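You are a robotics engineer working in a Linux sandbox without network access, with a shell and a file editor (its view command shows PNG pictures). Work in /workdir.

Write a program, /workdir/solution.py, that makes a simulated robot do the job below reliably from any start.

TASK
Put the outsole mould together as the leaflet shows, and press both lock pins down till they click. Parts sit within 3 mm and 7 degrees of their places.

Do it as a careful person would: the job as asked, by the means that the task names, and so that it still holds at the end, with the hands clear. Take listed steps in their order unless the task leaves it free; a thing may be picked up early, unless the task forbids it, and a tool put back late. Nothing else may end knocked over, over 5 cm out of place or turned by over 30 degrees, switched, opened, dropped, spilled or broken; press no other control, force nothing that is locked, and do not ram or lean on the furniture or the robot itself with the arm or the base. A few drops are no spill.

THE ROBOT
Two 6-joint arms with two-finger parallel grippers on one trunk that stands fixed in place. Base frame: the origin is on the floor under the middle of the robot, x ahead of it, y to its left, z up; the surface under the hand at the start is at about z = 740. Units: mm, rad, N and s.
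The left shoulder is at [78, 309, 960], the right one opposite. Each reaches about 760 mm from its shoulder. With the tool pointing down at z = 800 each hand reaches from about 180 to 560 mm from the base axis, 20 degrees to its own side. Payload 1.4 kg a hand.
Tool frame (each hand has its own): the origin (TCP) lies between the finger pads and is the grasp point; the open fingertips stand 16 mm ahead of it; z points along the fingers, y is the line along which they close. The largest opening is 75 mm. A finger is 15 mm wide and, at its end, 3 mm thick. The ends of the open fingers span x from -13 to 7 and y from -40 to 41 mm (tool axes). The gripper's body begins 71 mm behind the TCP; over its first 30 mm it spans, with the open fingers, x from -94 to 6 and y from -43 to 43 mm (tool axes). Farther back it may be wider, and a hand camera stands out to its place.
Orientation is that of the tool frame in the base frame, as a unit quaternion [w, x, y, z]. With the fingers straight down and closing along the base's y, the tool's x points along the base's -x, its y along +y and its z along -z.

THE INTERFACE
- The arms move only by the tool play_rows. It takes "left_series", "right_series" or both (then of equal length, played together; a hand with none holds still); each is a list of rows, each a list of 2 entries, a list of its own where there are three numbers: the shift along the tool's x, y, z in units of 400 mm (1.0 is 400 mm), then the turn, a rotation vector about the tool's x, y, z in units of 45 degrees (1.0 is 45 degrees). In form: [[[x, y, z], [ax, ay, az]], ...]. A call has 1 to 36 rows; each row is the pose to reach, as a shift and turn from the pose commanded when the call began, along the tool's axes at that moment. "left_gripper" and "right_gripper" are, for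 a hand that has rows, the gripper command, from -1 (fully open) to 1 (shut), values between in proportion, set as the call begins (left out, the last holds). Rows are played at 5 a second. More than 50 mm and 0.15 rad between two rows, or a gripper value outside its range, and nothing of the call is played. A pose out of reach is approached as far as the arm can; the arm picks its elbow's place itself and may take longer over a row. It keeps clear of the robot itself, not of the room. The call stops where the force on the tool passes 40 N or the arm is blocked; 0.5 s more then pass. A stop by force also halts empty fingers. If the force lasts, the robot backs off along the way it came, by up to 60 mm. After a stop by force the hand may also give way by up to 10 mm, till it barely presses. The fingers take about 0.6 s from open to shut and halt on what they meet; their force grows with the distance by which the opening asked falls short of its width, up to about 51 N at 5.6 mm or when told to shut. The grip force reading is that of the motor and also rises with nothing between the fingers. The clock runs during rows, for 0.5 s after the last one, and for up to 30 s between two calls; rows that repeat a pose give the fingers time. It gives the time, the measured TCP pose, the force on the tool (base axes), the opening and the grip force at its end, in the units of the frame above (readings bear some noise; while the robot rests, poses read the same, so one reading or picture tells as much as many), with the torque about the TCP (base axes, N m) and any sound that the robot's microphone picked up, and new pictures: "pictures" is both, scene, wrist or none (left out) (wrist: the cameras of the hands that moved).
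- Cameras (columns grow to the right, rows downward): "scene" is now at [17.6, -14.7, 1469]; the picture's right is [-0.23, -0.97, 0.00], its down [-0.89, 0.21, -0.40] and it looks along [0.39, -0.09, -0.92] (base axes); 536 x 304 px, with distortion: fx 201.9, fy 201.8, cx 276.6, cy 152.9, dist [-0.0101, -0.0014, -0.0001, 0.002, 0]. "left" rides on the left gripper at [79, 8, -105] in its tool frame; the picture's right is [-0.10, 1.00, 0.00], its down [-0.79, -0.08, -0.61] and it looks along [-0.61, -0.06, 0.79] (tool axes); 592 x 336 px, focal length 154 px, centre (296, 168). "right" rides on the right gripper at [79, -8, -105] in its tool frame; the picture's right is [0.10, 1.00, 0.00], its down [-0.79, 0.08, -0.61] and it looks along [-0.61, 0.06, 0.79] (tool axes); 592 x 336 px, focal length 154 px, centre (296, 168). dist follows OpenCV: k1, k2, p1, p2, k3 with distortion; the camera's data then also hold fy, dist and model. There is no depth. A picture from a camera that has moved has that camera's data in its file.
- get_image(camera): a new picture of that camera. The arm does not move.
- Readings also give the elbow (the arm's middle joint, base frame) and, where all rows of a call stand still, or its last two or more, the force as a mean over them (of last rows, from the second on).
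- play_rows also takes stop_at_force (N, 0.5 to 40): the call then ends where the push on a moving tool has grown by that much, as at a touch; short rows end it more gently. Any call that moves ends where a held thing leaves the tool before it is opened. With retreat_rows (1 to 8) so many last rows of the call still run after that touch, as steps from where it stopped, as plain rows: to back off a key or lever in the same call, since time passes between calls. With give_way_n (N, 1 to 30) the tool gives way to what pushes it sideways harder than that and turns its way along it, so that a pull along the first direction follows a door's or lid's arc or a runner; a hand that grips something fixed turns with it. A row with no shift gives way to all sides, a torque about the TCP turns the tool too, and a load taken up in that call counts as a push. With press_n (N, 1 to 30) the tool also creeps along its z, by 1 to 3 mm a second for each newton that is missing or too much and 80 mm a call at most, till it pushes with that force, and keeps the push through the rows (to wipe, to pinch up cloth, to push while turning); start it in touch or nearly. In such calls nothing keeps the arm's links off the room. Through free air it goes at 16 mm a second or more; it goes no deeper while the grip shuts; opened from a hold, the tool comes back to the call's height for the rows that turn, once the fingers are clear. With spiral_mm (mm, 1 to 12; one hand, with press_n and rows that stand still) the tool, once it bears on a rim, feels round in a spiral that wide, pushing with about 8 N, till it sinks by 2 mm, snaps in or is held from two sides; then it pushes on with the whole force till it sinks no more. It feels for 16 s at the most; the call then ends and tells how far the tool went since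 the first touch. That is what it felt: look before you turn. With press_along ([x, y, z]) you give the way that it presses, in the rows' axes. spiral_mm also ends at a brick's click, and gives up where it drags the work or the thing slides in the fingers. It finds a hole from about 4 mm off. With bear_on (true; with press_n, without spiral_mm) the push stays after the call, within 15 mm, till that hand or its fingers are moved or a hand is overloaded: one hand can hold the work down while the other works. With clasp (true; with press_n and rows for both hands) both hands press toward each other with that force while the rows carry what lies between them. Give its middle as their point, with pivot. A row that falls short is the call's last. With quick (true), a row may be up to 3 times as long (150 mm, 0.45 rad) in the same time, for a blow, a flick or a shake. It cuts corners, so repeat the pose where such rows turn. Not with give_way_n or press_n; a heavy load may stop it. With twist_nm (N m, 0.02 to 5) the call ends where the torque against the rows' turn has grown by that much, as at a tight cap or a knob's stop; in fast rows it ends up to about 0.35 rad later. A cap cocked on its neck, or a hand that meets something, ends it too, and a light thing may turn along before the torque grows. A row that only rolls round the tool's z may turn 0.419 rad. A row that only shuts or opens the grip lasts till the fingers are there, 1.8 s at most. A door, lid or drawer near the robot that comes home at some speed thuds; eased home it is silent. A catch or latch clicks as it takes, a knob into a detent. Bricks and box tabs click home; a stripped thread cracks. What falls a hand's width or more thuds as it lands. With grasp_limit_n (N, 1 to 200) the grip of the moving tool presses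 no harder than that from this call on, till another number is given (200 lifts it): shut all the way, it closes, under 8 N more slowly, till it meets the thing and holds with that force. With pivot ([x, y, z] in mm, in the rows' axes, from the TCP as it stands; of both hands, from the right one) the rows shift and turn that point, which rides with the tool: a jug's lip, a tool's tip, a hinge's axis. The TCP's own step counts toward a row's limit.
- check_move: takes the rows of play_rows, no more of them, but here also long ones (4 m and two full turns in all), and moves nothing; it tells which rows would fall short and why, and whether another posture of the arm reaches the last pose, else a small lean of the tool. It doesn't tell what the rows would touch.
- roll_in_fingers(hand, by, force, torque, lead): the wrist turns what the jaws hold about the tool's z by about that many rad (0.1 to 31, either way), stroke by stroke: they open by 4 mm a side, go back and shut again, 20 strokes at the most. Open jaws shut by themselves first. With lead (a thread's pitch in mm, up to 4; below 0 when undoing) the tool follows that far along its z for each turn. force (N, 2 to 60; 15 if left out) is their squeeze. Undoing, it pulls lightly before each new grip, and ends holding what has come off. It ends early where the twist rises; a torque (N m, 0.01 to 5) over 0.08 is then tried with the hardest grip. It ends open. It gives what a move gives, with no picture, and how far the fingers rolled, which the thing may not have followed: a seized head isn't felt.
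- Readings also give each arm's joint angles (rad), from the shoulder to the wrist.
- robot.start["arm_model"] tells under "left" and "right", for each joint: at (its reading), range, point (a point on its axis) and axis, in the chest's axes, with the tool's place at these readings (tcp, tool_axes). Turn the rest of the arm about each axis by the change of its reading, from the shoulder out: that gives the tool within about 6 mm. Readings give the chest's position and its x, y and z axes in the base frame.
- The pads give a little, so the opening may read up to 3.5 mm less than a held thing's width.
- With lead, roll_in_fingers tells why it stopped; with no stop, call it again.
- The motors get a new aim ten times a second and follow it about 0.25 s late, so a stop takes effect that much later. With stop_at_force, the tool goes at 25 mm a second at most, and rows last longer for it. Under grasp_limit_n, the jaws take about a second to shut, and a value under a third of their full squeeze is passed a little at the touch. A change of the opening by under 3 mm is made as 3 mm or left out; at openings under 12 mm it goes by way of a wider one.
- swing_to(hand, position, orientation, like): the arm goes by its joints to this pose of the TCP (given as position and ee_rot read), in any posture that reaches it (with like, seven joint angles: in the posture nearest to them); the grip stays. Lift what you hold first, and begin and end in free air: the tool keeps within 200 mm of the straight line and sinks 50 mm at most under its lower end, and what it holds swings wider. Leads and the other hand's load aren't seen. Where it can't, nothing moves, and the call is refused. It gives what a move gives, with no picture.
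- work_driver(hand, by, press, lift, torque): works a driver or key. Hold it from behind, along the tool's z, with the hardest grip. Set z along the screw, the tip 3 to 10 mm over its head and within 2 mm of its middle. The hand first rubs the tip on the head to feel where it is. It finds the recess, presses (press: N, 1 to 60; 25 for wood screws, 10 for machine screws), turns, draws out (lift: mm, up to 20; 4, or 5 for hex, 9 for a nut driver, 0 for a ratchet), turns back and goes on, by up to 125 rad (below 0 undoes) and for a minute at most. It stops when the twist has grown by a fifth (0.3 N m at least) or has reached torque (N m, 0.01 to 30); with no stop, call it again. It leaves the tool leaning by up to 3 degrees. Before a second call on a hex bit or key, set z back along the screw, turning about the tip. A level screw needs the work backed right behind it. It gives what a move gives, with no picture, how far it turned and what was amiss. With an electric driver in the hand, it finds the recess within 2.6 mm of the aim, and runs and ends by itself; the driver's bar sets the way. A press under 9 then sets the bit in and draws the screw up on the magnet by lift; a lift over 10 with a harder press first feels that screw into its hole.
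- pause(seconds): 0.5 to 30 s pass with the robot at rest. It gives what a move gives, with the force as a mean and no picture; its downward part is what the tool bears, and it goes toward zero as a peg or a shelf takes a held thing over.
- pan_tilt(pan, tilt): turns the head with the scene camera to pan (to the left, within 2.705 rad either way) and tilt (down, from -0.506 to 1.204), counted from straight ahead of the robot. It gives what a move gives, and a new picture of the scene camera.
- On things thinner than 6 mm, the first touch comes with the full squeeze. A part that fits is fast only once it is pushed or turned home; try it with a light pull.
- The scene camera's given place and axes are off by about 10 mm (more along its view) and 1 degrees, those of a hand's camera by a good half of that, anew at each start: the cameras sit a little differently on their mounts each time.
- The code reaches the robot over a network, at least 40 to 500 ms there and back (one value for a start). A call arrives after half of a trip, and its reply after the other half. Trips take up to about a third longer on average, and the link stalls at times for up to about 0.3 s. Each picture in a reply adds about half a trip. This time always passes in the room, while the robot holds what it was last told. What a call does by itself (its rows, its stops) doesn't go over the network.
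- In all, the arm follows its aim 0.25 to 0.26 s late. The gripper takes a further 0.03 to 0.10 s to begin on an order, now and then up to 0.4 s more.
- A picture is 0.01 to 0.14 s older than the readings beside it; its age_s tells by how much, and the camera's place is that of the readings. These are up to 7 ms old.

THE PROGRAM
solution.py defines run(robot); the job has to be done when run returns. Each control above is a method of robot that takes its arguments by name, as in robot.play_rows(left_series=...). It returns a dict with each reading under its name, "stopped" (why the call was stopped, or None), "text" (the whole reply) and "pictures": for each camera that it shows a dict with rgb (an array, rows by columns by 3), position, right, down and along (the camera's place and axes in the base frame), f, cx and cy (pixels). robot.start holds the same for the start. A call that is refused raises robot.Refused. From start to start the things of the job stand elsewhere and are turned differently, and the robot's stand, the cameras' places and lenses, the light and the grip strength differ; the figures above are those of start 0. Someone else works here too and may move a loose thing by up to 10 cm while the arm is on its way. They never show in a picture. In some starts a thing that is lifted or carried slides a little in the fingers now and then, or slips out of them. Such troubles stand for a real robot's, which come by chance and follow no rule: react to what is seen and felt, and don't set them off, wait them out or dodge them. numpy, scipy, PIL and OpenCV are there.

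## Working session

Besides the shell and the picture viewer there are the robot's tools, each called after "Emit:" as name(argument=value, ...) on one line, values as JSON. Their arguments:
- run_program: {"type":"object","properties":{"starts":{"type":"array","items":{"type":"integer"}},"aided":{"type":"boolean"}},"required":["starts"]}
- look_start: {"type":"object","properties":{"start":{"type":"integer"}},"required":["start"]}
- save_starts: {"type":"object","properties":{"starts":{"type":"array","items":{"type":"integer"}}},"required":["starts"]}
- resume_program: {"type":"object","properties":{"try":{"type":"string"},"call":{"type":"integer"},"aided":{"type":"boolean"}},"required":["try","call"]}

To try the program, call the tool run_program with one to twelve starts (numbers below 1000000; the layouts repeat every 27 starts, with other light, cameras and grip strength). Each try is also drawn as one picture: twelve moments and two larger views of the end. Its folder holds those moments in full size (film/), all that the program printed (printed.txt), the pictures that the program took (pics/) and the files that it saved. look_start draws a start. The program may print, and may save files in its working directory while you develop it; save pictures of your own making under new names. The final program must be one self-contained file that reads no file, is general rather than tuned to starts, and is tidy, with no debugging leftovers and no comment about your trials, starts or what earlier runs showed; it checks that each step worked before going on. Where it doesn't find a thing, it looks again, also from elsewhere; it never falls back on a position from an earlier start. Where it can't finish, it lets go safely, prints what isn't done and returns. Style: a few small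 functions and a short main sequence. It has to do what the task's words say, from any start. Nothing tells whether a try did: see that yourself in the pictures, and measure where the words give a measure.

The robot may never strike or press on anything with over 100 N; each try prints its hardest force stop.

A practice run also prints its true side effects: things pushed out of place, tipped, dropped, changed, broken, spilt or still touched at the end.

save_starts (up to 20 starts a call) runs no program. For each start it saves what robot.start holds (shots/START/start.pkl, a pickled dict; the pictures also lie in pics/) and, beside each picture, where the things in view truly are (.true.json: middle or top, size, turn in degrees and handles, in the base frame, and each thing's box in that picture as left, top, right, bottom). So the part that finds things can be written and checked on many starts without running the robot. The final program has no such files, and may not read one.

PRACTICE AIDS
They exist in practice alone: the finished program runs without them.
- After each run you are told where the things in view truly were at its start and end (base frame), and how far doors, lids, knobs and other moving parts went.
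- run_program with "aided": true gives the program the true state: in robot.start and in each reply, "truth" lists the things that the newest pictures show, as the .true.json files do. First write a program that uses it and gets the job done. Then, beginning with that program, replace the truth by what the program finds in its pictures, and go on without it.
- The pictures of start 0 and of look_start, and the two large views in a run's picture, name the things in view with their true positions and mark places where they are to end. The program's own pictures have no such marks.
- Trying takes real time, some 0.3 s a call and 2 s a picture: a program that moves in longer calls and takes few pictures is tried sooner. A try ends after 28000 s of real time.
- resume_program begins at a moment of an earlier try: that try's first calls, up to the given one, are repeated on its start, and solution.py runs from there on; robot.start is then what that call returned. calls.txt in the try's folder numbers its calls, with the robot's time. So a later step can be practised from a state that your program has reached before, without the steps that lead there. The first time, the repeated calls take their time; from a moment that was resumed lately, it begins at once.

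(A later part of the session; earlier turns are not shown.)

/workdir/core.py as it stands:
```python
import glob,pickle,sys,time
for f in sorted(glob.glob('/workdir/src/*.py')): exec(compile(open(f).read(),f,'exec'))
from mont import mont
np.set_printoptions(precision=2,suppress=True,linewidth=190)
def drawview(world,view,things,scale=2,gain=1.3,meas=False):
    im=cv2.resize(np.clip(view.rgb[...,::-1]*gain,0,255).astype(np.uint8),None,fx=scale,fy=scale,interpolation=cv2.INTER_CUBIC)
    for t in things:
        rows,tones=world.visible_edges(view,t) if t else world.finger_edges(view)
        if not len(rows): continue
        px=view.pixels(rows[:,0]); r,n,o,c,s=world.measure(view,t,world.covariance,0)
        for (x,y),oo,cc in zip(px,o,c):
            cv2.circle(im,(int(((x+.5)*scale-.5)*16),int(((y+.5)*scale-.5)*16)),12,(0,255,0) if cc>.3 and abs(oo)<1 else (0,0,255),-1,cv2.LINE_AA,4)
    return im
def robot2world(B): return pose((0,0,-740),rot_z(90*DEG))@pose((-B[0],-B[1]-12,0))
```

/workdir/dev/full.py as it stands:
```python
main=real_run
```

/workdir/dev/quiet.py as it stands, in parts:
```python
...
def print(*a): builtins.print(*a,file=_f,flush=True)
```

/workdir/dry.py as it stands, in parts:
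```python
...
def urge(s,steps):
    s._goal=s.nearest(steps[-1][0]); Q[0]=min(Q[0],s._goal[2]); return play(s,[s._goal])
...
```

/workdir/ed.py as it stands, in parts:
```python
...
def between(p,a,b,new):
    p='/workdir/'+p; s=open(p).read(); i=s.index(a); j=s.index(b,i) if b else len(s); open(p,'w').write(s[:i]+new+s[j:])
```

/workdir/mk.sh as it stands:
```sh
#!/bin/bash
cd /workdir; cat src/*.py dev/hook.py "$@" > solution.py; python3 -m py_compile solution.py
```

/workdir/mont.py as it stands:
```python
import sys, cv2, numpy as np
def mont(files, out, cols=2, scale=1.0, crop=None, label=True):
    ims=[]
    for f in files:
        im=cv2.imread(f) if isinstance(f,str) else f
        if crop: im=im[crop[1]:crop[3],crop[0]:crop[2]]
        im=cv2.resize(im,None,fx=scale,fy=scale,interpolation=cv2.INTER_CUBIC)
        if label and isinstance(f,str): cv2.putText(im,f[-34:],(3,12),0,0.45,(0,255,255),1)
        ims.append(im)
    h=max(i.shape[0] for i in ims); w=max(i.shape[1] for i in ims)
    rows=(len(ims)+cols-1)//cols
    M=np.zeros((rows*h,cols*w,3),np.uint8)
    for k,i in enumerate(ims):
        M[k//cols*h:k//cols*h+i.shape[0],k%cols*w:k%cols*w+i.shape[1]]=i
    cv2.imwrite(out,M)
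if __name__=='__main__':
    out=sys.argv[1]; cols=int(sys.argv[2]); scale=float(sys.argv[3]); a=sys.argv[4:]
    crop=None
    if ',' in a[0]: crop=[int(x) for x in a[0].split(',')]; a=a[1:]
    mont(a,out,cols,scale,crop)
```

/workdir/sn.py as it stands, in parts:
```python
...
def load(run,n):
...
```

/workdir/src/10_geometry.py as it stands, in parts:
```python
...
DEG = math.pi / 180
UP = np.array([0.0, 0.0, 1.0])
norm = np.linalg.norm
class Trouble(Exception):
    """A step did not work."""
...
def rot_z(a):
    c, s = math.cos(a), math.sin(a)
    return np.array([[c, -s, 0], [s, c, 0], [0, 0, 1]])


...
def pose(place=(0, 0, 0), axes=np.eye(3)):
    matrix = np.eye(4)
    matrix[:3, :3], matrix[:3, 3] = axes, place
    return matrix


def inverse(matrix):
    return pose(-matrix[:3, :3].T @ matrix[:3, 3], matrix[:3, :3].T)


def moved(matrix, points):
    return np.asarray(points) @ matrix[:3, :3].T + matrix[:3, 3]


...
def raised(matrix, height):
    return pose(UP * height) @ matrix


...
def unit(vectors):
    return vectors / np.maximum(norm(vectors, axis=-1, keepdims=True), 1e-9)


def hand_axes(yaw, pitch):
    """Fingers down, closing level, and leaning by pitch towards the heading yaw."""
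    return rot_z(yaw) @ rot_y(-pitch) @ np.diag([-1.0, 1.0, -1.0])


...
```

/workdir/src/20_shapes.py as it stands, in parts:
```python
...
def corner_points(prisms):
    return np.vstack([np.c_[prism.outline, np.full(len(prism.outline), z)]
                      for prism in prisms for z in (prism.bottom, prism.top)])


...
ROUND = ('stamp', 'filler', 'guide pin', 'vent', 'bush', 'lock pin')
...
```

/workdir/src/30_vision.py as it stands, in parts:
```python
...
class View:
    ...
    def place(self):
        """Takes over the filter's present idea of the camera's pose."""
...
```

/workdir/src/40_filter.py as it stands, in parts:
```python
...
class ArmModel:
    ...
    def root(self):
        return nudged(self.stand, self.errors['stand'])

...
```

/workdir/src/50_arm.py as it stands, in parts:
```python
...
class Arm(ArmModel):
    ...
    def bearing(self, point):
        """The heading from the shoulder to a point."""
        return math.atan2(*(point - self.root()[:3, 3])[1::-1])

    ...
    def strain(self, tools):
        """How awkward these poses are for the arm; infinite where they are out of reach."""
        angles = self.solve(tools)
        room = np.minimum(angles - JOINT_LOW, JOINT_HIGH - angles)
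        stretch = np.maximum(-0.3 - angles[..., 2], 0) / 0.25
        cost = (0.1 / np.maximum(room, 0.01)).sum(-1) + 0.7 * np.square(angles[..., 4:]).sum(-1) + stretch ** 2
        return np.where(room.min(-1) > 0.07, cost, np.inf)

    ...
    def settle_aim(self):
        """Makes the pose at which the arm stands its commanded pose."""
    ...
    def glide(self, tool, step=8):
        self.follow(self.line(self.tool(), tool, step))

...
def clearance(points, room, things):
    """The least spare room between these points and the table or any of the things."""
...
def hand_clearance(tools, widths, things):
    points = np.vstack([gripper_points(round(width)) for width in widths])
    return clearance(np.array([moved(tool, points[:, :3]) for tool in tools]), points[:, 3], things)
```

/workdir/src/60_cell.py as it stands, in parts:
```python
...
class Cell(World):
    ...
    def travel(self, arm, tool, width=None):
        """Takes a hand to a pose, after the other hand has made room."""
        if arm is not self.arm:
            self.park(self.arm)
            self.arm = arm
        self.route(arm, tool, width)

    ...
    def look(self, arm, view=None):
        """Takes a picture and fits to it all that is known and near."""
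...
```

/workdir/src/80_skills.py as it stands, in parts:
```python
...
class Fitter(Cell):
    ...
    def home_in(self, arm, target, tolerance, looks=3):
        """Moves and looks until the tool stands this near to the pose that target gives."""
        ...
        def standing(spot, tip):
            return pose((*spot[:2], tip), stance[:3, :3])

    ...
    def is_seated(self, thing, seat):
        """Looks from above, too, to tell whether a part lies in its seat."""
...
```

```bash
cd /workdir && cat src/80_skills.py
```

```text
# ---------------------------------------------------------------- picking and fitting

# A seat is a place on another part. The part meets it entry mm higher up. half is half the width of
# what goes in, or below zero that of a hole which goes over a peg. Along x, apart points away from a
# neighbour, and snug to the end of the pocket against which the part is to lie. A lock pin's place is
# where its lock stops it until it is pressed.
Seat = collections.namedtuple('Seat', 'name on place entry half apart snug', defaults=(0, 0))
SEATS = [
    Seat('stamp', 'base', (STAMP_X, 0, 15.5), 7.5, 5.6),
    Seat('arch', 'base', (np.mean(PLATE_X['arch']), 0, POCKET_FLOOR), 13.5, -6.8),
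    Seat('heel', 'base', (np.mean(PLATE_X['heel']), 0, POCKET_FLOOR), 5, 22, -1, -1),
    Seat('ball', 'base', (np.mean(PLATE_X['ball']), 0, POCKET_FLOOR), 5, 28, 1),
    Seat('toe', 'base', (np.mean(PLATE_X['toe']), 0, POCKET_FLOOR), 5, 28, 1, 1),
    Seat('filler', 'heel', (0, 0, 16), 8, -3.2, 0, -1),
    Seat('guide pin', 'base', (GUIDE_X, 0, 12), 16, 4.9),
    Seat('guide pin', 'base', (-GUIDE_X, 0, 12), 16, 4.9),
    Seat('frame', 'base', (0, 0, BASE_TOP), 40, -5.6),
    Seat('lid', 'base', (0, 0, 50), 18, -5.6),
    Seat('vent', 'lid', (VENT_X[1], 0, 0.5), 7.5, 3.1),
    Seat('vent', 'lid', (VENT_X[0], 0, 0.5), 7.5, 3.1),
    Seat('bush', 'lid', (BUSH_X, 0, 0.5), 7.5, 4.8),
    Seat('lock pin', 'lid', (LOCK_X, 0, -15), 23, 3.4),
    Seat('lock pin', 'lid', (-LOCK_X, 0, -15), 23, 3.4)]
LOCKED_TIP = 16
ALONG_X, ALONG_Y = np.eye(3)[:2]
AT_GRIP = np.array([0.5, 0.4, 0.3, 0.7 * DEG, 0.7 * DEG, 2 * DEG])
IN_HAND = np.array([0.1, 0.1, 0.1, 0.3 * DEG, 0.1 * DEG, 0.2 * DEG])
AT_RELEASE = np.array([1.5, 1.5, 2, 2.5 * DEG, 2.5 * DEG, 1.5 * DEG])
IN_SEAT = np.array([0.6, 0.6, 0.2, 0.003, 0.003, 0.006])
IN_PLAY = np.array([1, 1, 0.1, 0.002, 0.002, 0.008])
PUSH = 3.5


def entering(seat, goal, way, lean, shift):
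    """The pose of a part that leans towards a way with its low edge at the seat's mouth, shifted from there."""
    pivot = goal[:3, 3] + seat.half * way + seat.entry * UP
    return pose(pivot + shift, rotation(np.cross(UP, way) * lean)) @ pose(-pivot) @ raised(goal, seat.entry)


def view_line(tool):
    """The level direction in which the hand's camera looks."""
    return unit(np.cross(tool[:3, 1], UP))


def clicked(sounds):
    return 'snap' in sounds or 'click' in sounds


class Fitter(Cell):
    """Picks parts up and fits them."""

    def __init__(self, robot):
        super().__init__(robot)
        self.fitted, self.locked, self.origin = {}, set(), None

    def place_of(self, seat):
        return self.named(seat.on)[0].pose @ pose(seat.place)

    def goal_of(self, seat, stance):
        return pose(self.place_of(seat)[:3, 3], stance[:3, :3])

    def loosen(self):
        """Allows for the play that the lid, with all that is in it, has on the guide pins."""
        for seat, thing in self.fitted.items():
            if 'lid' in (seat.name, seat.on):
                self.doubt(thing, IN_PLAY)

    def home_in(self, arm, target, tolerance, looks=3):
        """Moves and looks until the tool stands this near to the pose that target gives."""
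        def miss():
            return norm(twist_between(arm.tool(), target())[:3] * (1, 1, 0.4))

        for _ in range(looks):
            for _ in range(4):
                arm.glide(target())
                if miss() < tolerance or miss() > 9:
                    break
            self.look(arm)
            if miss() < tolerance + 0.5:
                break
        if miss() > 6:
            raise Trouble(f'something is in the way of the {arm.name} hand')

    def pick(self, thing, hold):
        arm, turn = hold.arm, inverse(thing.pose) @ hold.start

        def tool(height):
            return raised(thing.pose @ turn @ hold.grip, height)

        self.travel(arm, tool(35), hold.opening)
        if self.look(arm).shares[thing] < 0.4:
            self.suspects.add(thing)
            raise Trouble(f'the {thing.name} is not where it was')
        self.home_in(arm, lambda: tool(18), 1.5)
        self.home_in(arm, lambda: tool(0), 1.2, 2)
        arm.squeeze()
        if abs(arm.width + 1 - hold.width) > 4 or arm.width < EMPTY:
            arm.grip(max(arm.width + 10, hold.opening))
            self.doubt(thing, AT_RELEASE)
            raise Trouble(f'the {thing.name} is not between the fingers')
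        thing.pose = self.origin = thing.pose @ turn
        self.hand_over(thing, arm)
        off = thing.pose @ hold.grip
        thing.pose = pose((0, -off[1, 3], 0)) @ thing.pose
        self.doubt(thing, AT_GRIP * (1 + 6 * norm(turn[:2, 2])))
        self.look(arm)
        arm.glide(raised(arm.tool(), 30))
        self.check_load(arm)

    def check_load(self, arm, watcher=None):
        """Sees, with this hand's camera or a watcher's, whether the held part has slid down or swung between the pads."""
        view, thing = self.picture(watcher or arm), arm.load
        slide = np.r_[0.4 * arm.tool()[2, :3], 0, 0, 0]
        swing = carried_twist(pose((0, 0, 10)), thing.pose) @ (0, 0, 0, 0, (2 if watcher else 0.5) * DEG, 0)
        slip = np.c_[slide, swing, np.diag(IN_HAND)]
        self.doubt(thing, slip)
        share = self.look(view.arm, view).shares[thing]
        for scale in (4, 12) if 0 <= share < 0.75 else ():
            before = self.covariance.copy()
            self.doubt(thing, scale * slip)
            if self.observe(view, [thing], least=max(0.6, share + 0.2))[1]:
                break
            self.covariance = before

    def ways_in(self, arm, seat, goal):
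        """The directions in which the held part may be drawn into its seat, each with its lean; the best first.

        Where the seat is round they lie along the camera's view, in which places are least well known.
        """
        grip, found = inverse(arm.load.pose), []
        line = view_line(goal @ grip) if seat.name in (*ROUND, 'arch') else ALONG_Y

        def cost(way, lean):
            tools = np.array([entering(seat, goal, way, lean, way * along - 2 * UP) @ grip for along in (-8, 3)])
            return arm.strain(tools).max() - 5 * min(hand_clearance(tools, {arm.width}, self.standing()), 0)

        full = math.copysign(min(12 * DEG, 1.75 / abs(seat.half)), seat.half)
        for way in (line, -line):
            found.append(min(((cost(way, full * share) + 12 * (1 - share), way, full * share) for share in (1, 0.7, 0.4)),
                             key=lambda option: option[0]))
        found.sort(key=lambda option: option[0])
        return [option[1:] for option in found if option[0] <= found[0][0] + 8]

    def hover(self, arm, tool):
        """Brings the held part close over its seat; tool gives the pose for a height over the seat's mouth."""
        self.loosen()
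        if norm(twist_between(arm.tool(), tool(12))[:2]) > 25:
            self.travel(arm, tool(28))
            self.check_load(arm)
        arm.glide(tool(13))
        arm.settle_aim()
        self.check_load(arm)
        self.home_in(arm, lambda: tool(3), 1, 2)

    def feel_in(self, arm, seat, stance, way, lean, aside):
        """Leans the held part, draws its low edge over the seat until it catches, and rights it."""
        back, apart = -min(abs(seat.half) + 3.5, 8), seat.apart * ALONG_X

        def tool(along, up, leaning=1, gap=0):
            shift = way * along + np.cross(UP, way) * aside + UP * up + apart * gap
            return entering(seat, self.goal_of(seat, stance), way, lean * leaning, shift) @ inverse(arm.load.pose)

        self.hover(arm, lambda up: tool(back, up, gap=4))
        down, drag = -PUSH * UP - 1.5 * apart, 0.6 * PUSH * way
        arm.urge([(tool(back, 2), -apart, 2 + 2 * abs(seat.apart)), (tool(back, -1), down, 3), (tool(3, -2), down + drag, 12)])
        arm.urge([(arm.tool(), down + drag, 1), (tool(0, -3, 0), down + 0.5 * drag, 5), (tool(0, -5, 0), -PUSH * UP, 3)])

    def sink(self, arm, seat, goal):
        """Pushes the held part down into its seat, rocking it where it sticks; tells whether it went in."""
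        thing = arm.load

        def offset():
            return thing.where()[:3, 3] - goal[:3, 3]

        def tool(shift, turn=0):
            return pose(shift) @ goal @ pose(axes=rot_z(turn)) @ inverse(thing.pose)

        for _ in range(8):
            height = offset()[2]
            if norm(offset()[:2]) > 6 or height < 0.5:
                break
            arm.urge([(arm.tool(), -PUSH * UP, 1), (tool(UP * max(height - 12, -2)), -PUSH * UP, 6)])
            if offset()[2] > max(height - 3, 1):
                height = offset()[2]
                arm.urge([(tool(1.5 * way + UP * (height - 1), way[0] * DEG), 2.5 * (way - UP), 4)
                          for way in (ALONG_Y, -ALONG_Y, ALONG_X, -ALONG_X)] + [(tool(UP * (height - 3)), -PUSH * UP, 4)])
                if offset()[2] > height - 3:
                    break
        arm.settle_aim()
        self.doubt(thing, IN_HAND)
        self.look(arm)
        return norm(offset()[:2]) < 6 and offset()[2] < max(seat.entry - 10, seat.entry / 2)

    def insert(self, arm, seat, stance):
        for (way, lean), aside in zip(itertools.cycle(self.ways_in(arm, seat, stance)), (0, 0, 1.5, -1.5, -1.5, 1.5)):
            self.feel_in(arm, seat, stance, way, lean, aside * (not seat.apart))
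            if self.sink(arm, seat, self.goal_of(seat, stance)):
                if seat.snug:
                    arm.urge([(arm.tool(), 0 * UP, 1), (pose(3 * seat.snug * ALONG_X) @ arm.tool(), seat.snug * ALONG_X, 4)])
                    arm.settle_aim()
                return
            arm.glide(raised(arm.tool(), self.place_of(seat)[2, 3] + seat.entry + 8 - arm.load.where()[2, 3]))
        raise Trouble(f'the {seat.name} does not go in')

    def steer(self, arm, watcher, target, tolerance):
        """Looks from two sides and moves until the held pin stands this near to the pose that target gives."""
        pin = arm.load
        for _ in range(5):
            self.check_load(arm, watcher)
            self.look(arm)
            miss = twist_between(pin.where(), target())
            if norm(miss[:3] * (1, 1, 0.3)) < tolerance and norm(miss[3:5]) < 1.5 * DEG:
                return
            arm.creep(target() @ inverse(pin.pose), pin.pose[:3, 3], 0.5)
        if norm(miss[:2]) > 3:
            raise Trouble('the lock pin does not follow the hand')

    def thread(self, arm, seat, stance):
        """Lowers a lock pin upright through the lid and along the middle of the base's hole till its lock takes it.

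        A lock that takes its pin aslant or off centre jerks the lid, which throws the vents out.
        """
        pin, middle = arm.load, np.array([*seat.place[:2], 0.0])

        def standing(spot, tip):
            return pose((*spot[:2], tip), stance[:3, :3])

        def tool(spot, tip):
            return standing(spot, tip) @ inverse(pin.pose)

        self.loosen()
        self.travel(arm, tool(middle, LID_TOP + 25))
        self.check_load(arm)
        with self.watching(arm, middle + (LID_TOP + 20) * UP) as watcher:
            self.check_load(arm, watcher)
            arm.glide(tool(middle, LID_TOP + 8))
            arm.settle_aim()
            for _ in range(5):
                self.steer(arm, watcher, lambda: standing(self.place_of(seat)[:3, 3], LID_TOP + 2), 0.9)
                touch = tool(self.place_of(seat)[:3, 3], LID_TOP - 8)
                arm.urge([(touch, 0 * UP, 8), (touch, 0 * UP, 1)])
                self.loosen()
                if pin.where()[2, 3] < LID_TOP - 5:
                    break
                arm.settle_aim()
                arm.glide(raised(arm.tool(), 7))
            else:
                raise Trouble('the lock pin does not go in')
            self.steer(arm, watcher, lambda: standing(middle, LID_TOP - 10), 0.7)
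            arm.urge([(tool(middle, LID_TOP - 16), 0 * UP, 5), (tool(middle, LID_TOP - 22), -PUSH * UP, 6)])
            arm.urge([(tool(middle, LID_TOP - 24), -force * UP, rows) for force, rows in ((PUSH, 1), (7, 4), (7, 2))])
            arm.settle_aim()

    def put_down(self, arm, where):
        def tool(height):
            return raised(where, height) @ inverse(arm.load.pose)

        self.travel(arm, tool(20))
        arm.settle_aim()
        self.check_load(arm)
        arm.urge([(tool(0), np.zeros(3), 5), (tool(-1.5), -1.5 * UP, 3)])
        arm.settle_aim()

    def release(self, arm):
        thing = arm.load
        self.hand_over(thing, None)
        arm.grip(min(arm.width + 8, OPEN))
        self.doubt(thing, AT_RELEASE)
        arm.glide(raised(arm.tool(), 30))
        arm.settle_aim()
        if 0 <= self.look(arm).shares[thing] < 0.3:
            self.fallen.add(thing.name)
            self.suspects.add(thing)

    def recover(self):
        """Gets the working hand empty and clear after a step that failed."""
        arm, thing = self.arm, self.arm.load
        arm.read(arm.robot.pause(seconds=1))
        if thing and arm.width < EMPTY:
            self.hand_over(thing, None)
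            self.fallen.add(thing.name)
            self.forget(thing)
        arm.settle_aim()
        arm.glide(raised(arm.tool(), max(110 - arm.tool()[2, 3], 10)))
        if arm.load:
            rest = pose(axes=thing.where()[:3, :3])
            rest = pose(axes=rot_z(heading(rest))) if rest[2, 2] > 0.8 else rest
            spots = list(free_spots(self, thing, raised(rest, -moved(rest, thing.corners)[:, 2].min())))
            spots = [self.origin] if moved(self.origin, thing.corners)[:, 2].min() < 5 else spots
            if not spots:
                raise Trouble(f'there is no room to put the {thing.name} down')
            self.put_down(arm, min(spots, key=lambda where: arm.strain(where @ inverse(thing.pose))))
            self.release(arm)

    def plan(self, thing, seat):
        """The hold for the next leg of a part's way to a seat; a like seat or the table may serve for a new grip."""
        start, goal = Site(self, thing, thing.pose), Site(self, thing, self.place_of(seat), seat)
        hold = first_hold(start, [], goal)
        if not hold or hold.cost > 12:
            twins = [Site(self, thing, self.place_of(twin), twin) for twin in SEATS if twin.name == seat.name
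                     and twin is not seat and twin not in self.fitted and seat.name in RACK_SEATS]
            hold = first_hold(start, twins, goal)
            if not hold or seat.name not in RACK_SEATS:
                rest = rests(thing.name)[-1 if thing.name in RACK_SEATS else 0]
                hold = first_hold(start, [Site(self, thing, where) for where in free_spots(self, thing, rest)], goal)
        return hold

    def drag(self, thing):
        """Presses the side of the shut fingertips on a part that no hand can take, and draws it to a better place."""
        others, corners = self.standing(thing), moved(thing.pose, thing.corners)
        crown = moved(inverse(thing.pose), corners[corners[:, 2] > corners[:, 2].max() - 0.5].mean(0))
        top = moved(thing.pose, crown)

        def cost(shift):
            rooms = [clearance(corners + shift * share + 15 * UP, np.zeros(1), others) for share in (0.25, 0.5, 0.75, 1)]
            reach = min(norm((top + shift - arm.root()[:3, 3])[:2]) for arm in self.arms)
            rolling = thing.name in ROUND and norm(np.cross(unit(shift), thing.pose[:3, 2]))
            return max(reach - 560, 0) / 4 - rooms[-1] - 5 * min(*rooms, 0) + 8 * rolling + max(-200 - top[1] - shift[1], 0)

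        def tool(axes, shift):
            return pose(moved(thing.pose, crown) + shift - axes @ (0, 0, 16), axes)

        shift = min((rot_z(turn) @ (70, 0, 0) for turn in np.arange(0, 360, 10) * DEG), key=cost)
        options = []
        for arm, turn, pitch, roll in itertools.product(self.arms, (-20, 0, 20), range(0, 66, 5), (-90, 90)):
            axes = hand_axes(arm.bearing(top) + turn * DEG, pitch * DEG) @ rot_z(roll * DEG)
            tools = np.array([tool(axes, step) for step in (25 * UP, -3 * UP, shift / 2, shift)])
            if arm.strain(tools).max() < np.inf and hand_clearance(tools, {0}, others) > 0:
                options.append((arm.strain(tools).max() + pitch / 10, arm, axes))
        if not options:
            raise Trouble(f'no hand can reach the {thing.name}')
        _, arm, axes = min(options, key=lambda option: option[0])
        self.travel(arm, tool(axes, 25 * UP), 0)
        self.look(arm)
        self.home_in(arm, lambda: tool(axes, 6 * UP), 1.5)
        down, along = -5 * UP, 2 * unit(shift)
        arm.urge([(tool(axes, 0), 0 * UP, 4), (tool(axes, -UP), down, 3), (tool(axes, shift - UP), down + along, 22)])
        arm.settle_aim()
        arm.glide(raised(arm.tool(), 25))
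        thing.pose = pose(shift) @ thing.pose

    def is_seated(self, thing, seat):
        """Looks from above, too, to tell whether a part lies in its seat."""
        self.loosen()
        share = self.look_at(moved(thing.pose, UP * thing.prisms[0].top), 130 + thing.extent[0] / 2).shares[thing]
        twist = twist_between(self.place_of(seat), thing.pose)
        turned = thing.name not in ROUND and abs(twist[5]) > 6 * DEG
        wide, high = (5, 11) if thing.name == 'lock pin' else (3.2, 2.2)
        return share > 0.2 and norm(twist[:2]) < wide and twist[2] < high and thing.pose[2, 2] > math.cos(6 * DEG) and not turned

    def press(self, pin):
        """Presses a lock pin with the shut fingertips, harder and harder; tells whether it is home."""
        def tool(axes, tip):
            top = moved(pin.pose, UP * pin.prisms[0].top)
            return pose((*top[:2], tip + pin.prisms[0].top) - axes @ FINGERTIP, axes)

        options = [(arm, hand_axes(arm.bearing(pin.pose[:3, 3]), pitch * DEG), pitch)
                   for arm in self.arms for pitch in range(10, 50, 5)]
        arm, axes, _ = min(options, key=lambda option: option[0].strain(tool(option[1], 50)) + option[2] / 5)
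        self.travel(arm, tool(axes, pin.pose[2, 3] + 20), 0)
        arm.settle_aim()
        self.look(arm)
        self.home_in(arm, lambda: tool(axes, pin.pose[2, 3] + 5), 1)
        arm.heard, touch, force = '', tool(axes, pin.pose[2, 3] - 1), 0
        with contextlib.suppress(Trouble):
            arm.urge([(touch, 0 * UP, 5)])
            while force < 50 and not clicked(arm.heard):
                touch = raised(touch, arm.tool()[2, 3] - touch[2, 3])
                arm.urge([(touch, -force * UP, 1), (touch, -(force + 4) * UP, 4)])
                force += 4
            arm.urge([(touch, -force * UP, 1), (arm.tool(), 0 * UP, 1 + force // 3)])
        arm.settle_aim()
        arm.glide(tool(axes, 55))
        if clicked(arm.heard):
            pin.pose = raised(pin.pose, LOCKED_TIP - pin.pose[2, 3])
        self.doubt(pin, np.array([0.5, 0.5, 4, 0.02, 0.02, 0]))
        self.look(arm)
        return clicked(arm.heard) or pin.pose[2, 3] < LOCKED_TIP + 2

    def loose(self, names):
        return [thing for thing in self.things if thing.name in names and thing not in self.fitted.values()]

    def locate(self, seat):
        """Finds the part for a seat afresh, as it may have been moved or mistaken for a like one."""
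        def nearest():
            return min(self.loose([seat.name]), key=lambda thing: norm(thing.pose[:2, 3] - self.place_of(seat)[:2, 3]))

        doubtful = self.suspects | ({nearest()} if self.loose([seat.name]) else set())
        for thing in self.loose([seat.name for seat in SEATS]):
            on_table = moved(thing.pose, thing.corners)[:, 2].min() < 5
            if thing in doubtful and on_table or thing in self.suspects and thing.name in self.fallen:
                self.forget(thing)
        self.survey(self.missing)
        for _ in range(3):
            self.survey([seat.name])
            if self.loose([seat.name]):
                return nearest()
            for thing in self.loose(LOOSE['green'] if seat.name in LOOSE['green'] else []):
                self.forget(thing)
        raise Trouble(f'the {seat.name} is not to be found')

    def bring(self, seat):
        """Takes the part for a seat there, or one leg of the way."""
        thing = self.locate(seat)
        hold = self.plan(thing, seat)
        if not hold:
            return self.drag(thing)
        self.pick(thing, hold)
        if hold.seat:
            (self.thread if seat.name == 'lock pin' else self.insert)(hold.arm, hold.seat, hold.goal)
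        else:
            self.put_down(hold.arm, hold.goal)
        self.release(hold.arm)
        if hold.seat is seat and self.is_seated(thing, seat):
            self.fitted[seat] = thing
            if seat.name != 'lock pin':
                thing.pose = self.place_of(seat)
                self.doubt(thing, IN_SEAT, afresh=True)

    def fit(self, seat):
        for _ in range(8):
            try:
                self.bring(seat)
            except Trouble:
                self.recover()
            if seat in self.fitted:
                return
        raise Trouble(f'the {seat.name} is not in its place')

    def mend(self):
        """Looks whether the parts in the lid are still there, and puts back any that was shaken out."""
        for seat in SEATS:
            if seat.on == 'lid' and seat.name != 'lock pin':
                thing = self.fitted[seat]
                self.doubt(thing, AT_RELEASE)
                if not (self.is_seated(thing, seat) or self.is_seated(thing, seat)):
                    self.fallen.add(thing.name)
                    self.forget(self.fitted.pop(seat))
                    self.fit(seat)

    def lock(self, seat):
        for _ in range(3):
            try:
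                if self.press(self.fitted[seat]):
                    return self.locked.add(seat)
            except Trouble:
                self.recover()
        raise Trouble('a lock pin does not click')
```

```bash
cd /workdir && cat dry.py; cat t26.py; cat an.py
```

```text
from core import *
import json,types
NAMES={'heel tread plate':'heel','arch tread plate':'arch','ball tread plate':'ball','toe tread plate':'toe','size stamp':'stamp','heel filler':'filler','mould frame':'frame','mould lid':'lid','guide pin':'guide pin','air vent':'vent','pouring bush':'bush','lock pin':'lock pin'}
class Fake:
    Refused=KeyError
    def __init__(s,st): s.start=st
def play(s,aims,width=None,**k):
    s.aim=np.array(aims[-1]); s.angles=np.array(getattr(s,'_goal',s.aim)); s.__dict__.pop('_goal',None)
    if width is not None: s.width=width or W[0]
    return {'text':'click','stopped':None}
def follow(s,path,width=None):
    c=C[0]; tools=[s.root()@chain(a+s.bias(s.angles))[0] for a in path]
    h=hand_clearance(tools,{s.width},c.standing())
    if h<-1.5: NOTES.append(f'hit{h:.0f}')
    Q[0]=min(Q[0],min(a[2] for a in path)); s._goal=path[-1]; play(s,path,width)
def urge(s,steps):
    s._goal=s.nearest(steps[-1][0]); Q[0]=min(Q[0],s._goal[2]); return play(s,[s._goal])
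Arm.play,Arm.follow,Arm.urge=play,follow,urge; Arm.settle_aim=lambda s:None
Cell.picture=lambda s,arm:types.SimpleNamespace(arm=arm)
Arm.creep=lambda s,tool,point,tol:s.glide(tool)
_thread=Fitter.thread
def thread(s,arm,seat,stance): _thread(s,arm,seat,stance); arm.angles=arm.aim=arm.nearest(s.goal_of(seat,stance)@inverse(arm.load.pose))
Fitter.thread=thread
Cell.look=lambda s,arm,view=None:types.SimpleNamespace(shares=collections.defaultdict(lambda:1))
World.doubt=lambda s,key,*a,**k:s.slots.setdefault(key,0)
def hand_over(s,thing,arm):
    tool,where=(arm or thing.holder).tool(),thing.where(); (arm or thing.holder).load=thing if arm else None
    thing.holder,thing.pose=arm,inverse(tool)@where if arm else where
World.hand_over=hand_over
W=[0];C=[None];NOTES=[];Q=[0]
def pitch(T): return round(math.atan2(-T[2,0],-T[2,2])/DEG)
_plan=Fitter.plan
def plan(s,thing,seat):
    t0=time.time(); h=_plan(s,thing,seat)
    if not h: NOTES.append(f'DRAG from {np.int32(thing.pose[:2,3])}'); return h
    end=h.seat; W[0]=h.width-1
    NOTES.append(f"{h.arm.name[0]}{pitch(h.start@h.grip)}/{pitch(h.goal@h.grip)}c{h.cost:.0f}"+('' if end is seat else '>'+('twin' if end else str(np.int32(h.goal[:2,3]))))+(f'({time.time()-t0:.0f}s)' if time.time()-t0>5 else '')+(f' o{h.opening:.0f}w{h.width:.0f}t{(h.start@h.grip)[2,1]:.1f}' if thing.name=='lock pin' else '')); return h
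Fitter.plan=plan
_put=Fitter.put_down
def put(s,arm,where): _put(s,arm,where); arm.load.pose=inverse(arm.tool())@where
Fitter.put_down=put
_sink=Fitter.sink
def sink(s,arm,seat,goal): r=_sink(s,arm,seat,goal); arm.angles=arm.aim=arm.nearest(goal@inverse(arm.load.pose)); return r
Fitter.sink=sink
_ways=Fitter.ways_in
def ways(s,*a): r=_ways(s,*a); NOTES.append('L'+'/'.join(f'{abs(l)/DEG:.0f}' for w,l in r)) if len(r)<2 or abs(r[0][1])<min(12*DEG,1.75/abs(a[1].half))-.01 else 0; return r
Fitter.ways_in=ways
Fitter.locate=lambda s,seat:min(s.loose([seat.name]),key=lambda t:norm(t.pose[:2,3]-s.place_of(seat)[:2,3]))
_seated=Fitter.is_seated
Fitter.is_seated=lambda s,t,seat:_seated(s,t,seat) or True
def build(n):
    st=pickle.load(open(f'shots/{n}/start.pkl','rb')); T={}
    for f in glob.glob(f'shots/{n}/pics/*.true.json'):
        for x in json.load(open(f))['things']: T[x['name'],tuple(x.get('centre',()))]=x
    T=list(T.values()); bush=[x for x in T if x['name']=='pouring bush']; 
    b=bush[0]['centre'] if bush else (lambda v:(v[0]+74,v[1]))(min(x['centre'] for x in T if x['name']=='air vent'))
    B=np.array([b[0]+104,b[1]-324.7,740]); c=Fitter(Fake(st)); C[0]=c; R=rot_z(90*DEG)
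    for a in c.arms: a.errors['stand'][:2]=(R@-B)[:2]-(0,-520)
    rack=pose((-324.7,-49,0),R); c.add('rack',rack,0)
    for name,xs in RACK_SEATS.items():
        for x in xs: c.add(name,rack@pose((x,0,RACK_TOP-(20 if name=='guide pin' else 7))),0)
    for x in T:
        if x['name']=='mould leaflet': p=R@(x['centre']-B); c.add('leaflet',pose((p[0],p[1],0),rot_z((x.get('yaw',-90)+90)*DEG))@pose((0,-96,0),rot_x(75*DEG)),0)
        name=NAMES.get(x['name'])
        if name and name not in RACK_SEATS:
            p=R@(x['centre']-B); yaw=(x['yaw']+90)*DEG
            w=pose(axes=rot_z(yaw+(PINYAW if name=='lock pin' else 0)))@rests(name)[0]; t=Thing(name,w); m=moved(w,t.middle); c.add(name,pose((p[0]-m[0],p[1]-m[1],0))@w,0)
    if not c.named('leaflet'): c.add('leaflet',pose((0,200,0),rot_x(75*DEG)),0)
    return c,B
PINYAW=-90*DEG
if __name__=='__main__':
  for n in sys.argv[2:]:
    c,B=build(n); line=[]; only=sys.argv[1]
    for seat in SEATS:
        NOTES.clear(); Q[0]=0
        if not c.loose([seat.name]):
            c.fitted[seat]=c.add(seat.name,c.place_of(seat),0); continue
        try:
            if only!='all' and seat.name not in only: raise Trouble('')
            for k in range(5):
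                c.bring(seat)
                if seat in c.fitted: break
            else: raise Trouble('loop')
        except Trouble as e:
            if str(e): NOTES.append(f'**{e}**')
            t=c.arm.load or c.locate(seat); t.holder=c.arm.load=None; t.pose=c.place_of(seat); c.fitted[seat]=t; c.arm.angles=c.arm.aim=c.arm.rest
        if NOTES: line.append(f"{seat.name[:3]} {' '.join(NOTES)}"+(f' q{Q[0]:.1f}' if Q[0]<-.75 else ''))
    print(n,np.int32(B[:2]),' | '.join(line),flush=True)
from dry import *
for n in (0,4,9):
    c,B=build(n); pins=c.named('lock pin'); arm=c.arms[1]
    t=pins[0] if n in(0,9) else pins[1]
    if n==0: t=max(pins,key=lambda t:t.pose[1,3])
    axis=t.pose[:3,2]; print(n,'pin',np.round(t.pose[:3,3]),np.round(axis,2),'root',np.round(arm.root()[:3,3]),[ (x.name,np.round(x.pose[:3,3])) for x in c.named('leaflet')])
    if n==9: continue
    res=[];push=[]
    obst=c.standing(t)
    for h,w in ((57,20),(52,20),(47,20),(35,7),(20,7),(8,7)):
        p=moved(t.pose,(0,0,h)); out=math.atan2(*(p-arm.root()[:3,3])[1::-1])
        for yaw,pitch,roll,pad in itertools.product(range(-30,31,10),range(40,76,5),range(-110,111,10),((1,0,13),(5,0,14),(-5,0,14))):
            A=hand_axes(out+yaw*DEG,pitch*DEG)@rot_z(roll*DEG); T=pose(p-A@pad,A); q=arm.solve(T)
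            if abs(A[:,1]@axis)<.5 and np.minimum(q-JOINT_LOW,JOINT_HIGH-q).min()>.02 and hand_clearance([T],{w+10},obst)>0: res.append((round(q[2],2),h,yaw,pitch,roll,pad))
            if pad[0]==1:
              for tip in ((7,0,16),(-8,0,16)):
                T=pose(p+UP*w/2-A@tip,A); q=arm.solve(T)
                if np.minimum(q-JOINT_LOW,JOINT_HIGH-q).min()>.02 and hand_clearance([T],{0},obst)>0: push.append((round(q[2],2),h,yaw,pitch,roll,tip))
    print(' pinch',sorted(res,reverse=True)[:6]); print(' push',sorted(push,reverse=True)[:6])
import sys,re
for run in sys.argv[1:]:
    print('##',run); cur=None; out=[]; n0=0
    for l in open(f'/workdir/runs/{run}/out.txt'):
        m=re.match(r'\[(\d+)\] (.*)',l)
        if not m: out.append(l.strip()[:100]); continue
        n,t=int(m[1]),m[2]
        if t.startswith('===== done'):
            e=re.search(r'err \[(.*?)\].*tilt (\d+)',t); continue
        if t.startswith('====='): out.append(f"\n{n}:{re.sub(r' t [0-9.]+','',t[6:])}")
        elif t.startswith('== plan'):
            h=re.search(r'\| (\w) c([\d.]+) w(\d+) p(\S+).*-> (\w+)',t); out.append(f'{h[1]}c{float(h[2]):.0f}w{h[3]}p{h[4]}'+('>T' if h[5]=='None' else ''))
        elif t.startswith('== sunk'): out.append('ok' if 'True' in t else f'x@{n}')
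        elif t.startswith('== seated False'): out.append(f'UNSEATED@{n}')
        elif t.startswith('== slid'): out.append(f'slid@{n}')
        elif t.startswith('TROUBLE'): out.append(f'<{n} {t[8:60]}>')
        elif t.startswith('== drag '): out.append(f'DRAG@{n}')
        elif t.startswith('STOPPED'): out.append(f'STOP@{n}')
        elif t.startswith('== catch'): out.append(f'catch@{n}')
        elif t.startswith('== caught'): out.append(re.sub(r'.*\] (?=[GVL])','',t))
        elif t.startswith('== pressed'): out.append(f'pressed@{n} '+t.split()[2]+' '+re.sub(r'.*tilt \d+','',t))
        elif t.startswith('SOUND heard'): out.append(f'({t[13:30]})')
    print(' '.join(out).replace(' \n',' | '))
```

```bash
cd /workdir && cat core.py; time python3 t26.py; ls shots
```

```text
import glob,pickle,sys,time
for f in sorted(glob.glob('/workdir/src/*.py')): exec(compile(open(f).read(),f,'exec'))
from mont import mont
np.set_printoptions(precision=2,suppress=True,linewidth=190)
def drawview(world,view,things,scale=2,gain=1.3,meas=False):
    im=cv2.resize(np.clip(view.rgb[...,::-1]*gain,0,255).astype(np.uint8),None,fx=scale,fy=scale,interpolation=cv2.INTER_CUBIC)
    for t in things:
        rows,tones=world.visible_edges(view,t) if t else world.finger_edges(view)
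        if not len(rows): continue
        px=view.pixels(rows[:,0]); r,n,o,c,s=world.measure(view,t,world.covariance,0)
        for (x,y),oo,cc in zip(px,o,c):
            cv2.circle(im,(int(((x+.5)*scale-.5)*16),int(((y+.5)*scale-.5)*16)),12,(0,255,0) if cc>.3 and abs(oo)<1 else (0,0,255),-1,cv2.LINE_AA,4)
    return im
def robot2world(B): return pose((0,0,-740),rot_z(90*DEG))@pose((-B[0],-B[1]-12,0))
0 pin [-220.  242.   10.] [ 0.56 -0.83  0.  ] root [-390. -487.  220.] [('leaflet', array([  0., 200.,   0.]))]
 pinch []
 push [(np.float64(-0.4), 57, -20, 65, 90, (7, 0, 16)), (np.float64(-0.42), 57, -20, 65, 80, (7, 0, 16)), (np.float64(-0.43), 57, 20, 60, -100, (7, 0, 16)), (np.float64(-0.43), 57, -20, 60, 100, (7, 0, 16)), (np.float64(-0.44), 57, -20, 65, 70, (7, 0, 16)), (np.float64(-0.45), 57, 30, 70, -70, (7, 0, 16))]
4 pin [-297.  202.   10.] [0.72 0.69 0.  ] root [-390. -487.  220.] [('leaflet', array([  0., 200.,   0.]))]
 pinch [(np.float64(-0.75), 8, -20, 55, 40, (5, 0, 14)), (np.float64(-0.87), 8, -30, 55, 40, (5, 0, 14)), (np.float64(-1.01), 8, -20, 50, 40, (5, 0, 14)), (np.float64(-1.04), 8, 20, 40, -90, (5, 0, 14)), (np.float64(-1.07), 20, -30, 55, 40, (5, 0, 14))]
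 push [(np.float64(-0.48), 8, -10, 55, 90, (7, 0, 16)), (np.float64(-0.52), 8, 0, 55, 100, (7, 0, 16)), (np.float64(-0.52), 8, 0, 55, 100, (-8, 0, 16)), (np.float64(-0.52), 8, -10, 55, 80, (7, 0, 16)), (np.float64(-0.53), 20, -10, 55, 100, (7, 0, 16)), (np.float64(-0.53), 8, 20, 60, -50, (7, 0, 16))]
9 pin [-122.  -74.   10.] [0.99 0.14 0.  ] root [-290. -487.  220.] [('leaflet', array([  0., 200.,   0.]))]
0
1
10
11
12
13
14
15
16
17
18
19
2
27
28
29
3
30
34
4
5
54
6
7
8
9
real	0m44.471s
user	0m42.931s
sys	0m0.267s
```

Emit:
look_start(start=4)

```text
t: 0.0
left_position: [271.6, 456.6, 999.8]
left_ee_rot: [0.0, -0.003, 1.0, 0.007]
left_wrist_force: [0.3, 0.1, -0.5]
left_torque: [-0.01, 0.03, 0.0]
left_width: 75.1
left_grasp_force: 0.1
left_joint angles: [-0.545, 0.099, 0.0, 1.641, 1.393, 1.583, -0.539]
left_elbow: [99.9, 324.0, 1222.9]
right_position: [311.1, -122.4, 964.7]
right_ee_rot: [0.004, -0.003, 1.0, -0.002]
right_wrist_force: [-0.3, -0.1, 0.7]
right_torque: [0.01, 0.02, -0.01]
right_width: 75.1
right_grasp_force: 0.0
right_joint angles: [0.546, 0.272, 0.0, 1.574, 1.29, 1.578, 0.539]
right_elbow: [137.8, -253.0, 1214.0]
chest position: [0.0, -0.0, 960.2]
chest axes: [[1.0, -0.0002, 0.0], [0.0002, 1.0, 0.0], [0.0, 0.0, 1.0]]
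head pan, tilt: [-0.052, 0.977]
pictures: runs/049_start4/pics/000_scene.png, runs/049_start4/pics/000_right.png, runs/049_start4/pics/000_left.png
```

View /workdir/runs/049_start4/pics/000_scene.png

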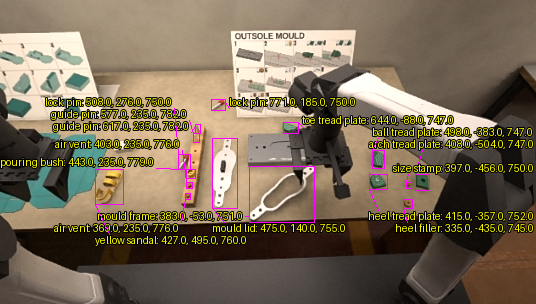

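```bash
cd /workdir && python3 - <<'E'
import json,glob,numpy as np
for n in sorted(map(int,[p.split('/')[1] for p in glob.glob('shots/*/start.pkl')])):
    T={}
    for f in glob.glob(f'shots/{n}/pics/*.true.json'):
        for x in json.load(open(f))['things']: T[x['name'],tuple(x.get('centre',()))]=x
    T=list(T.values())
    s=''
    for x in T:
        if x['name'] in('lock pin','size stamp','heel filler'):
            c=np.array(x['centre']); r=min(np.hypot(c[0]-60,c[1]-300),np.hypot(c[0]-60,c[1]+300))
            s+=f"{x['name'].split()[-1][:3]}({c[0]:.0f},{c[1]:.0f})r{r:.0f} y{x['yaw']:.0f} "
        if 'leaflet' in x['name']: s+=f"LEAF{np.int32(x['centre'][:2])} "
    print(n,s)
E
```

```text
0 fil(350,-244)r295 y-94 pin(763,113)r727 y-56 pin(678,110)r647 y-117 
1 fil(497,-438)r458 y-67 pin(342,310)r282 y171 pin(418,282)r358 y-134 
2 sta(595,-74)r581 y149 fil(609,-196)r559 y-7 pin(274,246)r221 y136 pin(550,280)r490 y58 LEAF[731  49] 
3 sta(517,-251)r460 y77 fil(574,-310)r514 y-144 pin(393,29)r429 y109 pin(696,323)r636 y-152 
4 sta(397,-456)r371 y-171 fil(335,-435)r306 y-66 pin(508,276)r449 y67 pin(771,185)r720 y44 
5 fil(508,-286)r448 y5 pin(402,482)r387 y102 pin(633,388)r580 y-54 
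6 fil(347,-219)r298 y-31 pin(398,361)r343 y-178 pin(658,225)r603 y-6 
7 sta(424,-213)r374 y156 fil(331,-248)r276 y0 pin(406,454)r379 y-96 pin(553,418)r507 y-57 LEAF[654  56] 
8 sta(300,-184)r267 y56 fil(329,-231)r278 y-121 pin(458,441)r422 y-133 pin(542,143)r507 y-82 
9 fil(353,-169)r321 y-159 pin(477,102)r462 y8 pin(324,310)r264 y140 
10 fil(427,-182)r386 y112 pin(583,403)r533 y-93 pin(442,410)r398 y-100 
11 fil(422,-373)r369 y-107 pin(364,509)r369 y-175 pin(569,234)r513 y-90 
12 sta(570,-261)r511 y-20 fil(630,-289)r570 y-98 pin(340,123)r331 y-110 pin(350,277)r291 y102 
13 sta(420,-373)r367 y-57 fil(533,-230)r478 y-147 pin(246,510)r281 y-167 pin(607,340)r548 y18 
14 sta(470,-232)r416 y-168 fil(662,129)r626 y74 pin(733,386)r678 y-66 pin(446,439)r410 y-51 
15 sta(445,-219)r393 y175 fil(446,-136)r419 y139 pin(550,328)r491 y118 pin(350,337)r292 y70 
16 fil(370,-282)r311 y8 pin(306,292)r246 y-93 pin(573,45)r573 y3 
17 sta(380,-449)r353 y-55 fil(403,-204)r356 y6 pin(272,138)r267 y95 
18 sta(554,-121)r525 y100 fil(530,-234)r475 y114 pin(233,127)r245 y-119 pin(534,375)r480 y-108 LEAF[ 698 -119] 
19 sta(462,-267)r403 y-52 fil(356,-119)r347 y-154 pin(443,161)r407 y89 pin(387,353)r331 y-107 
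27 fil(350,-244)r295 y-94 pin(763,113)r727 y-56 pin(678,110)r647 y-117 
28 sta(574,-317)r514 y-144 fil(497,-438)r458 y-67 pin(342,310)r282 y171 pin(418,282)r358 y-134 
29 sta(595,-74)r581 y149 fil(609,-196)r559 y-7 pin(274,246)r221 y136 pin(550,280)r490 y58 
30 sta(517,-251)r460 y77 fil(574,-310)r514 y-144 pin(393,29)r429 y109 pin(696,323)r636 y-152 
34 sta(424,-213)r374 y156 fil(331,-249)r276 y0 pin(406,454)r379 y-96 pin(553,418)r507 y-57 LEAF[654  56] 
54 fil(350,-244)r295 y-94 pin(763,113)r727 y-56 pin(678,110)r647 y-117 
```

```bash
cd /workdir && cat ed.py && python3 - <<'E'
from ed import *
between('src/80_skills.py','    def drag(self, thing):','    def is_seated(','''    def better_place(self, thing):
        """The shift that brings a part nearer to an arm and farther from its neighbours."""
        others, corners, middle = self.standing(thing), moved(thing.pose, thing.corners), moved(thing.pose, thing.middle)

        def cost(shift):
            rooms = [clearance(corners + shift * share + 15 * UP, np.zeros(1), others) for share in (0.25, 0.5, 0.75, 1)]
            reach = min(norm((middle + shift - arm.root()[:3, 3])[:2]) for arm in self.arms)
            rolling = thing.name in ROUND and norm(np.cross(unit(shift), thing.pose[:3, 2]))
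            return max(reach - 560, 0) / 4 - rooms[-1] - 5 * min(*rooms, 0) + 8 * rolling + max(-200 - middle[1] - shift[1], 0)

        return min((rot_z(turn) @ (70, 0, 0) for turn in np.arange(0, 360, 10) * DEG), key=cost)

    def drag(self, thing):
        """Presses the side of the shut fingertips on a part that no hand can take, and draws it to a better place."""
        def tool(touch, step):
            return pose(step) @ thing.pose @ touch

        shift, options = self.better_place(thing), []
        for prism, arm, turn, pitch, roll in itertools.product(thing.prisms, self.arms, range(-20, 21, 10), range(0, 66, 5), (-90, 90)):
            corners = moved(thing.pose, corner_points([prism]))
            crown = corners[corners[:, 2] > corners[:, 2].max() - 0.5].mean(0)
            axes = hand_axes(arm.bearing(crown) + turn * DEG, pitch * DEG) @ rot_z(roll * DEG)
            touch = inverse(thing.pose) @ pose(crown - axes @ (0, 0, 16), axes)
            tools = np.array([tool(touch, step) for step in (25 * UP, -3 * UP, shift / 2, shift)])
            if (arm.strain(tools).max() < np.inf and hand_clearance(tools, {0}, self.standing(thing)) > 0
                    and hand_clearance([tool(touch, 4 * UP)], {0}, [thing]) > 0):
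                options.append((arm.strain(tools).max() + pitch / 10 + 5 * thing.prisms.index(prism), arm, touch))
        if not options:
            raise Trouble(f'no hand can reach the {thing.name}')
        _, arm, touch = min(options, key=lambda option: option[0])
        self.travel(arm, tool(touch, 25 * UP), 0)
        self.look(arm)
        self.home_in(arm, lambda: tool(touch, 6 * UP), 1.5)
        down, along = -5 * UP, 2 * unit(shift)
        arm.urge([(tool(touch, 0 * UP), 0 * UP, 4), (tool(touch, -UP), down, 3), (tool(touch, shift - UP), down + along, 22)])
        arm.settle_aim()
        arm.glide(raised(arm.tool(), 25))
        thing.pose = pose(shift) @ thing.pose

''')
E
time python3 dry.py "lock pin" 0 4 14; cat dev/e12.py | head -30
```

```text
def sub(p,*pairs):
    p='/workdir/'+p; s=open(p).read()
    for a,b in zip(pairs[::2],pairs[1::2]):
        assert a in s,(p,a); s=s.replace(a,b)
    open(p,'w').write(s)
def between(p,a,b,new):
    p='/workdir/'+p; s=open(p).read(); i=s.index(a); j=s.index(b,i) if b else len(s); open(p,'w').write(s[:i]+new+s[j:])
0 [547 -89] loc l40/40c19>[ 122 -220](7s) o32w20t0.0 r-35/55c8 o32w20t-0.0 q-1.1 | loc DRAG from [-220  241] hit-3 l45/45c29>[ 122 -220](8s) o26w7t-0.3 r-35/55c8 o32w20t-0.0 q-0.8
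4 [547 -89] loc DRAG from [-296  202] hit-3 hit-2 l45/45c23>[  94 -246](6s) o19w7t0.3 r-35/55c8 o32w20t-0.0 q-1.1 | loc l0/0c15>[-325 -246](6s) o19w7t0.0 l-35/55c8 o32w20t-0.0 q-1.1
14 [547  60] loc l50/50c18>[ 332 -220](5s) o32w20t0.0 r-35/55c8 o32w20t-0.0 q-1.1 | loc l0/0c16>[-157 -220](6s) o19w7t0.0 l-25/65c12 o32w20t-0.0
def toe(o):
    t=o.get('truth') or []
    return [(x['centre'],x['yaw'],x['tilt']) for x in (t['things'] if isinstance(t,dict) else t) if x['name'].startswith('toe')]
def main(robot):
    Z=[[[0,0,0],[0,0,0]]]
    for k in range(12):
        o=robot.play_rows(right_series=Z*5,right_gripper=1,pictures='wrist' if k==0 else 'none'); print(o['right_width'],o['right_grasp_force'],toe(o))
        if o['right_width']<10: break
        robot.play_rows(right_series=Z*4,right_gripper=1-2*(69+k/3)/75)
real	1m1.221s
user	0m57.717s
sys	0m2.149s
```

```bash
cd /workdir && ./mk.sh dev/full.py
```

```text
(no output)
```

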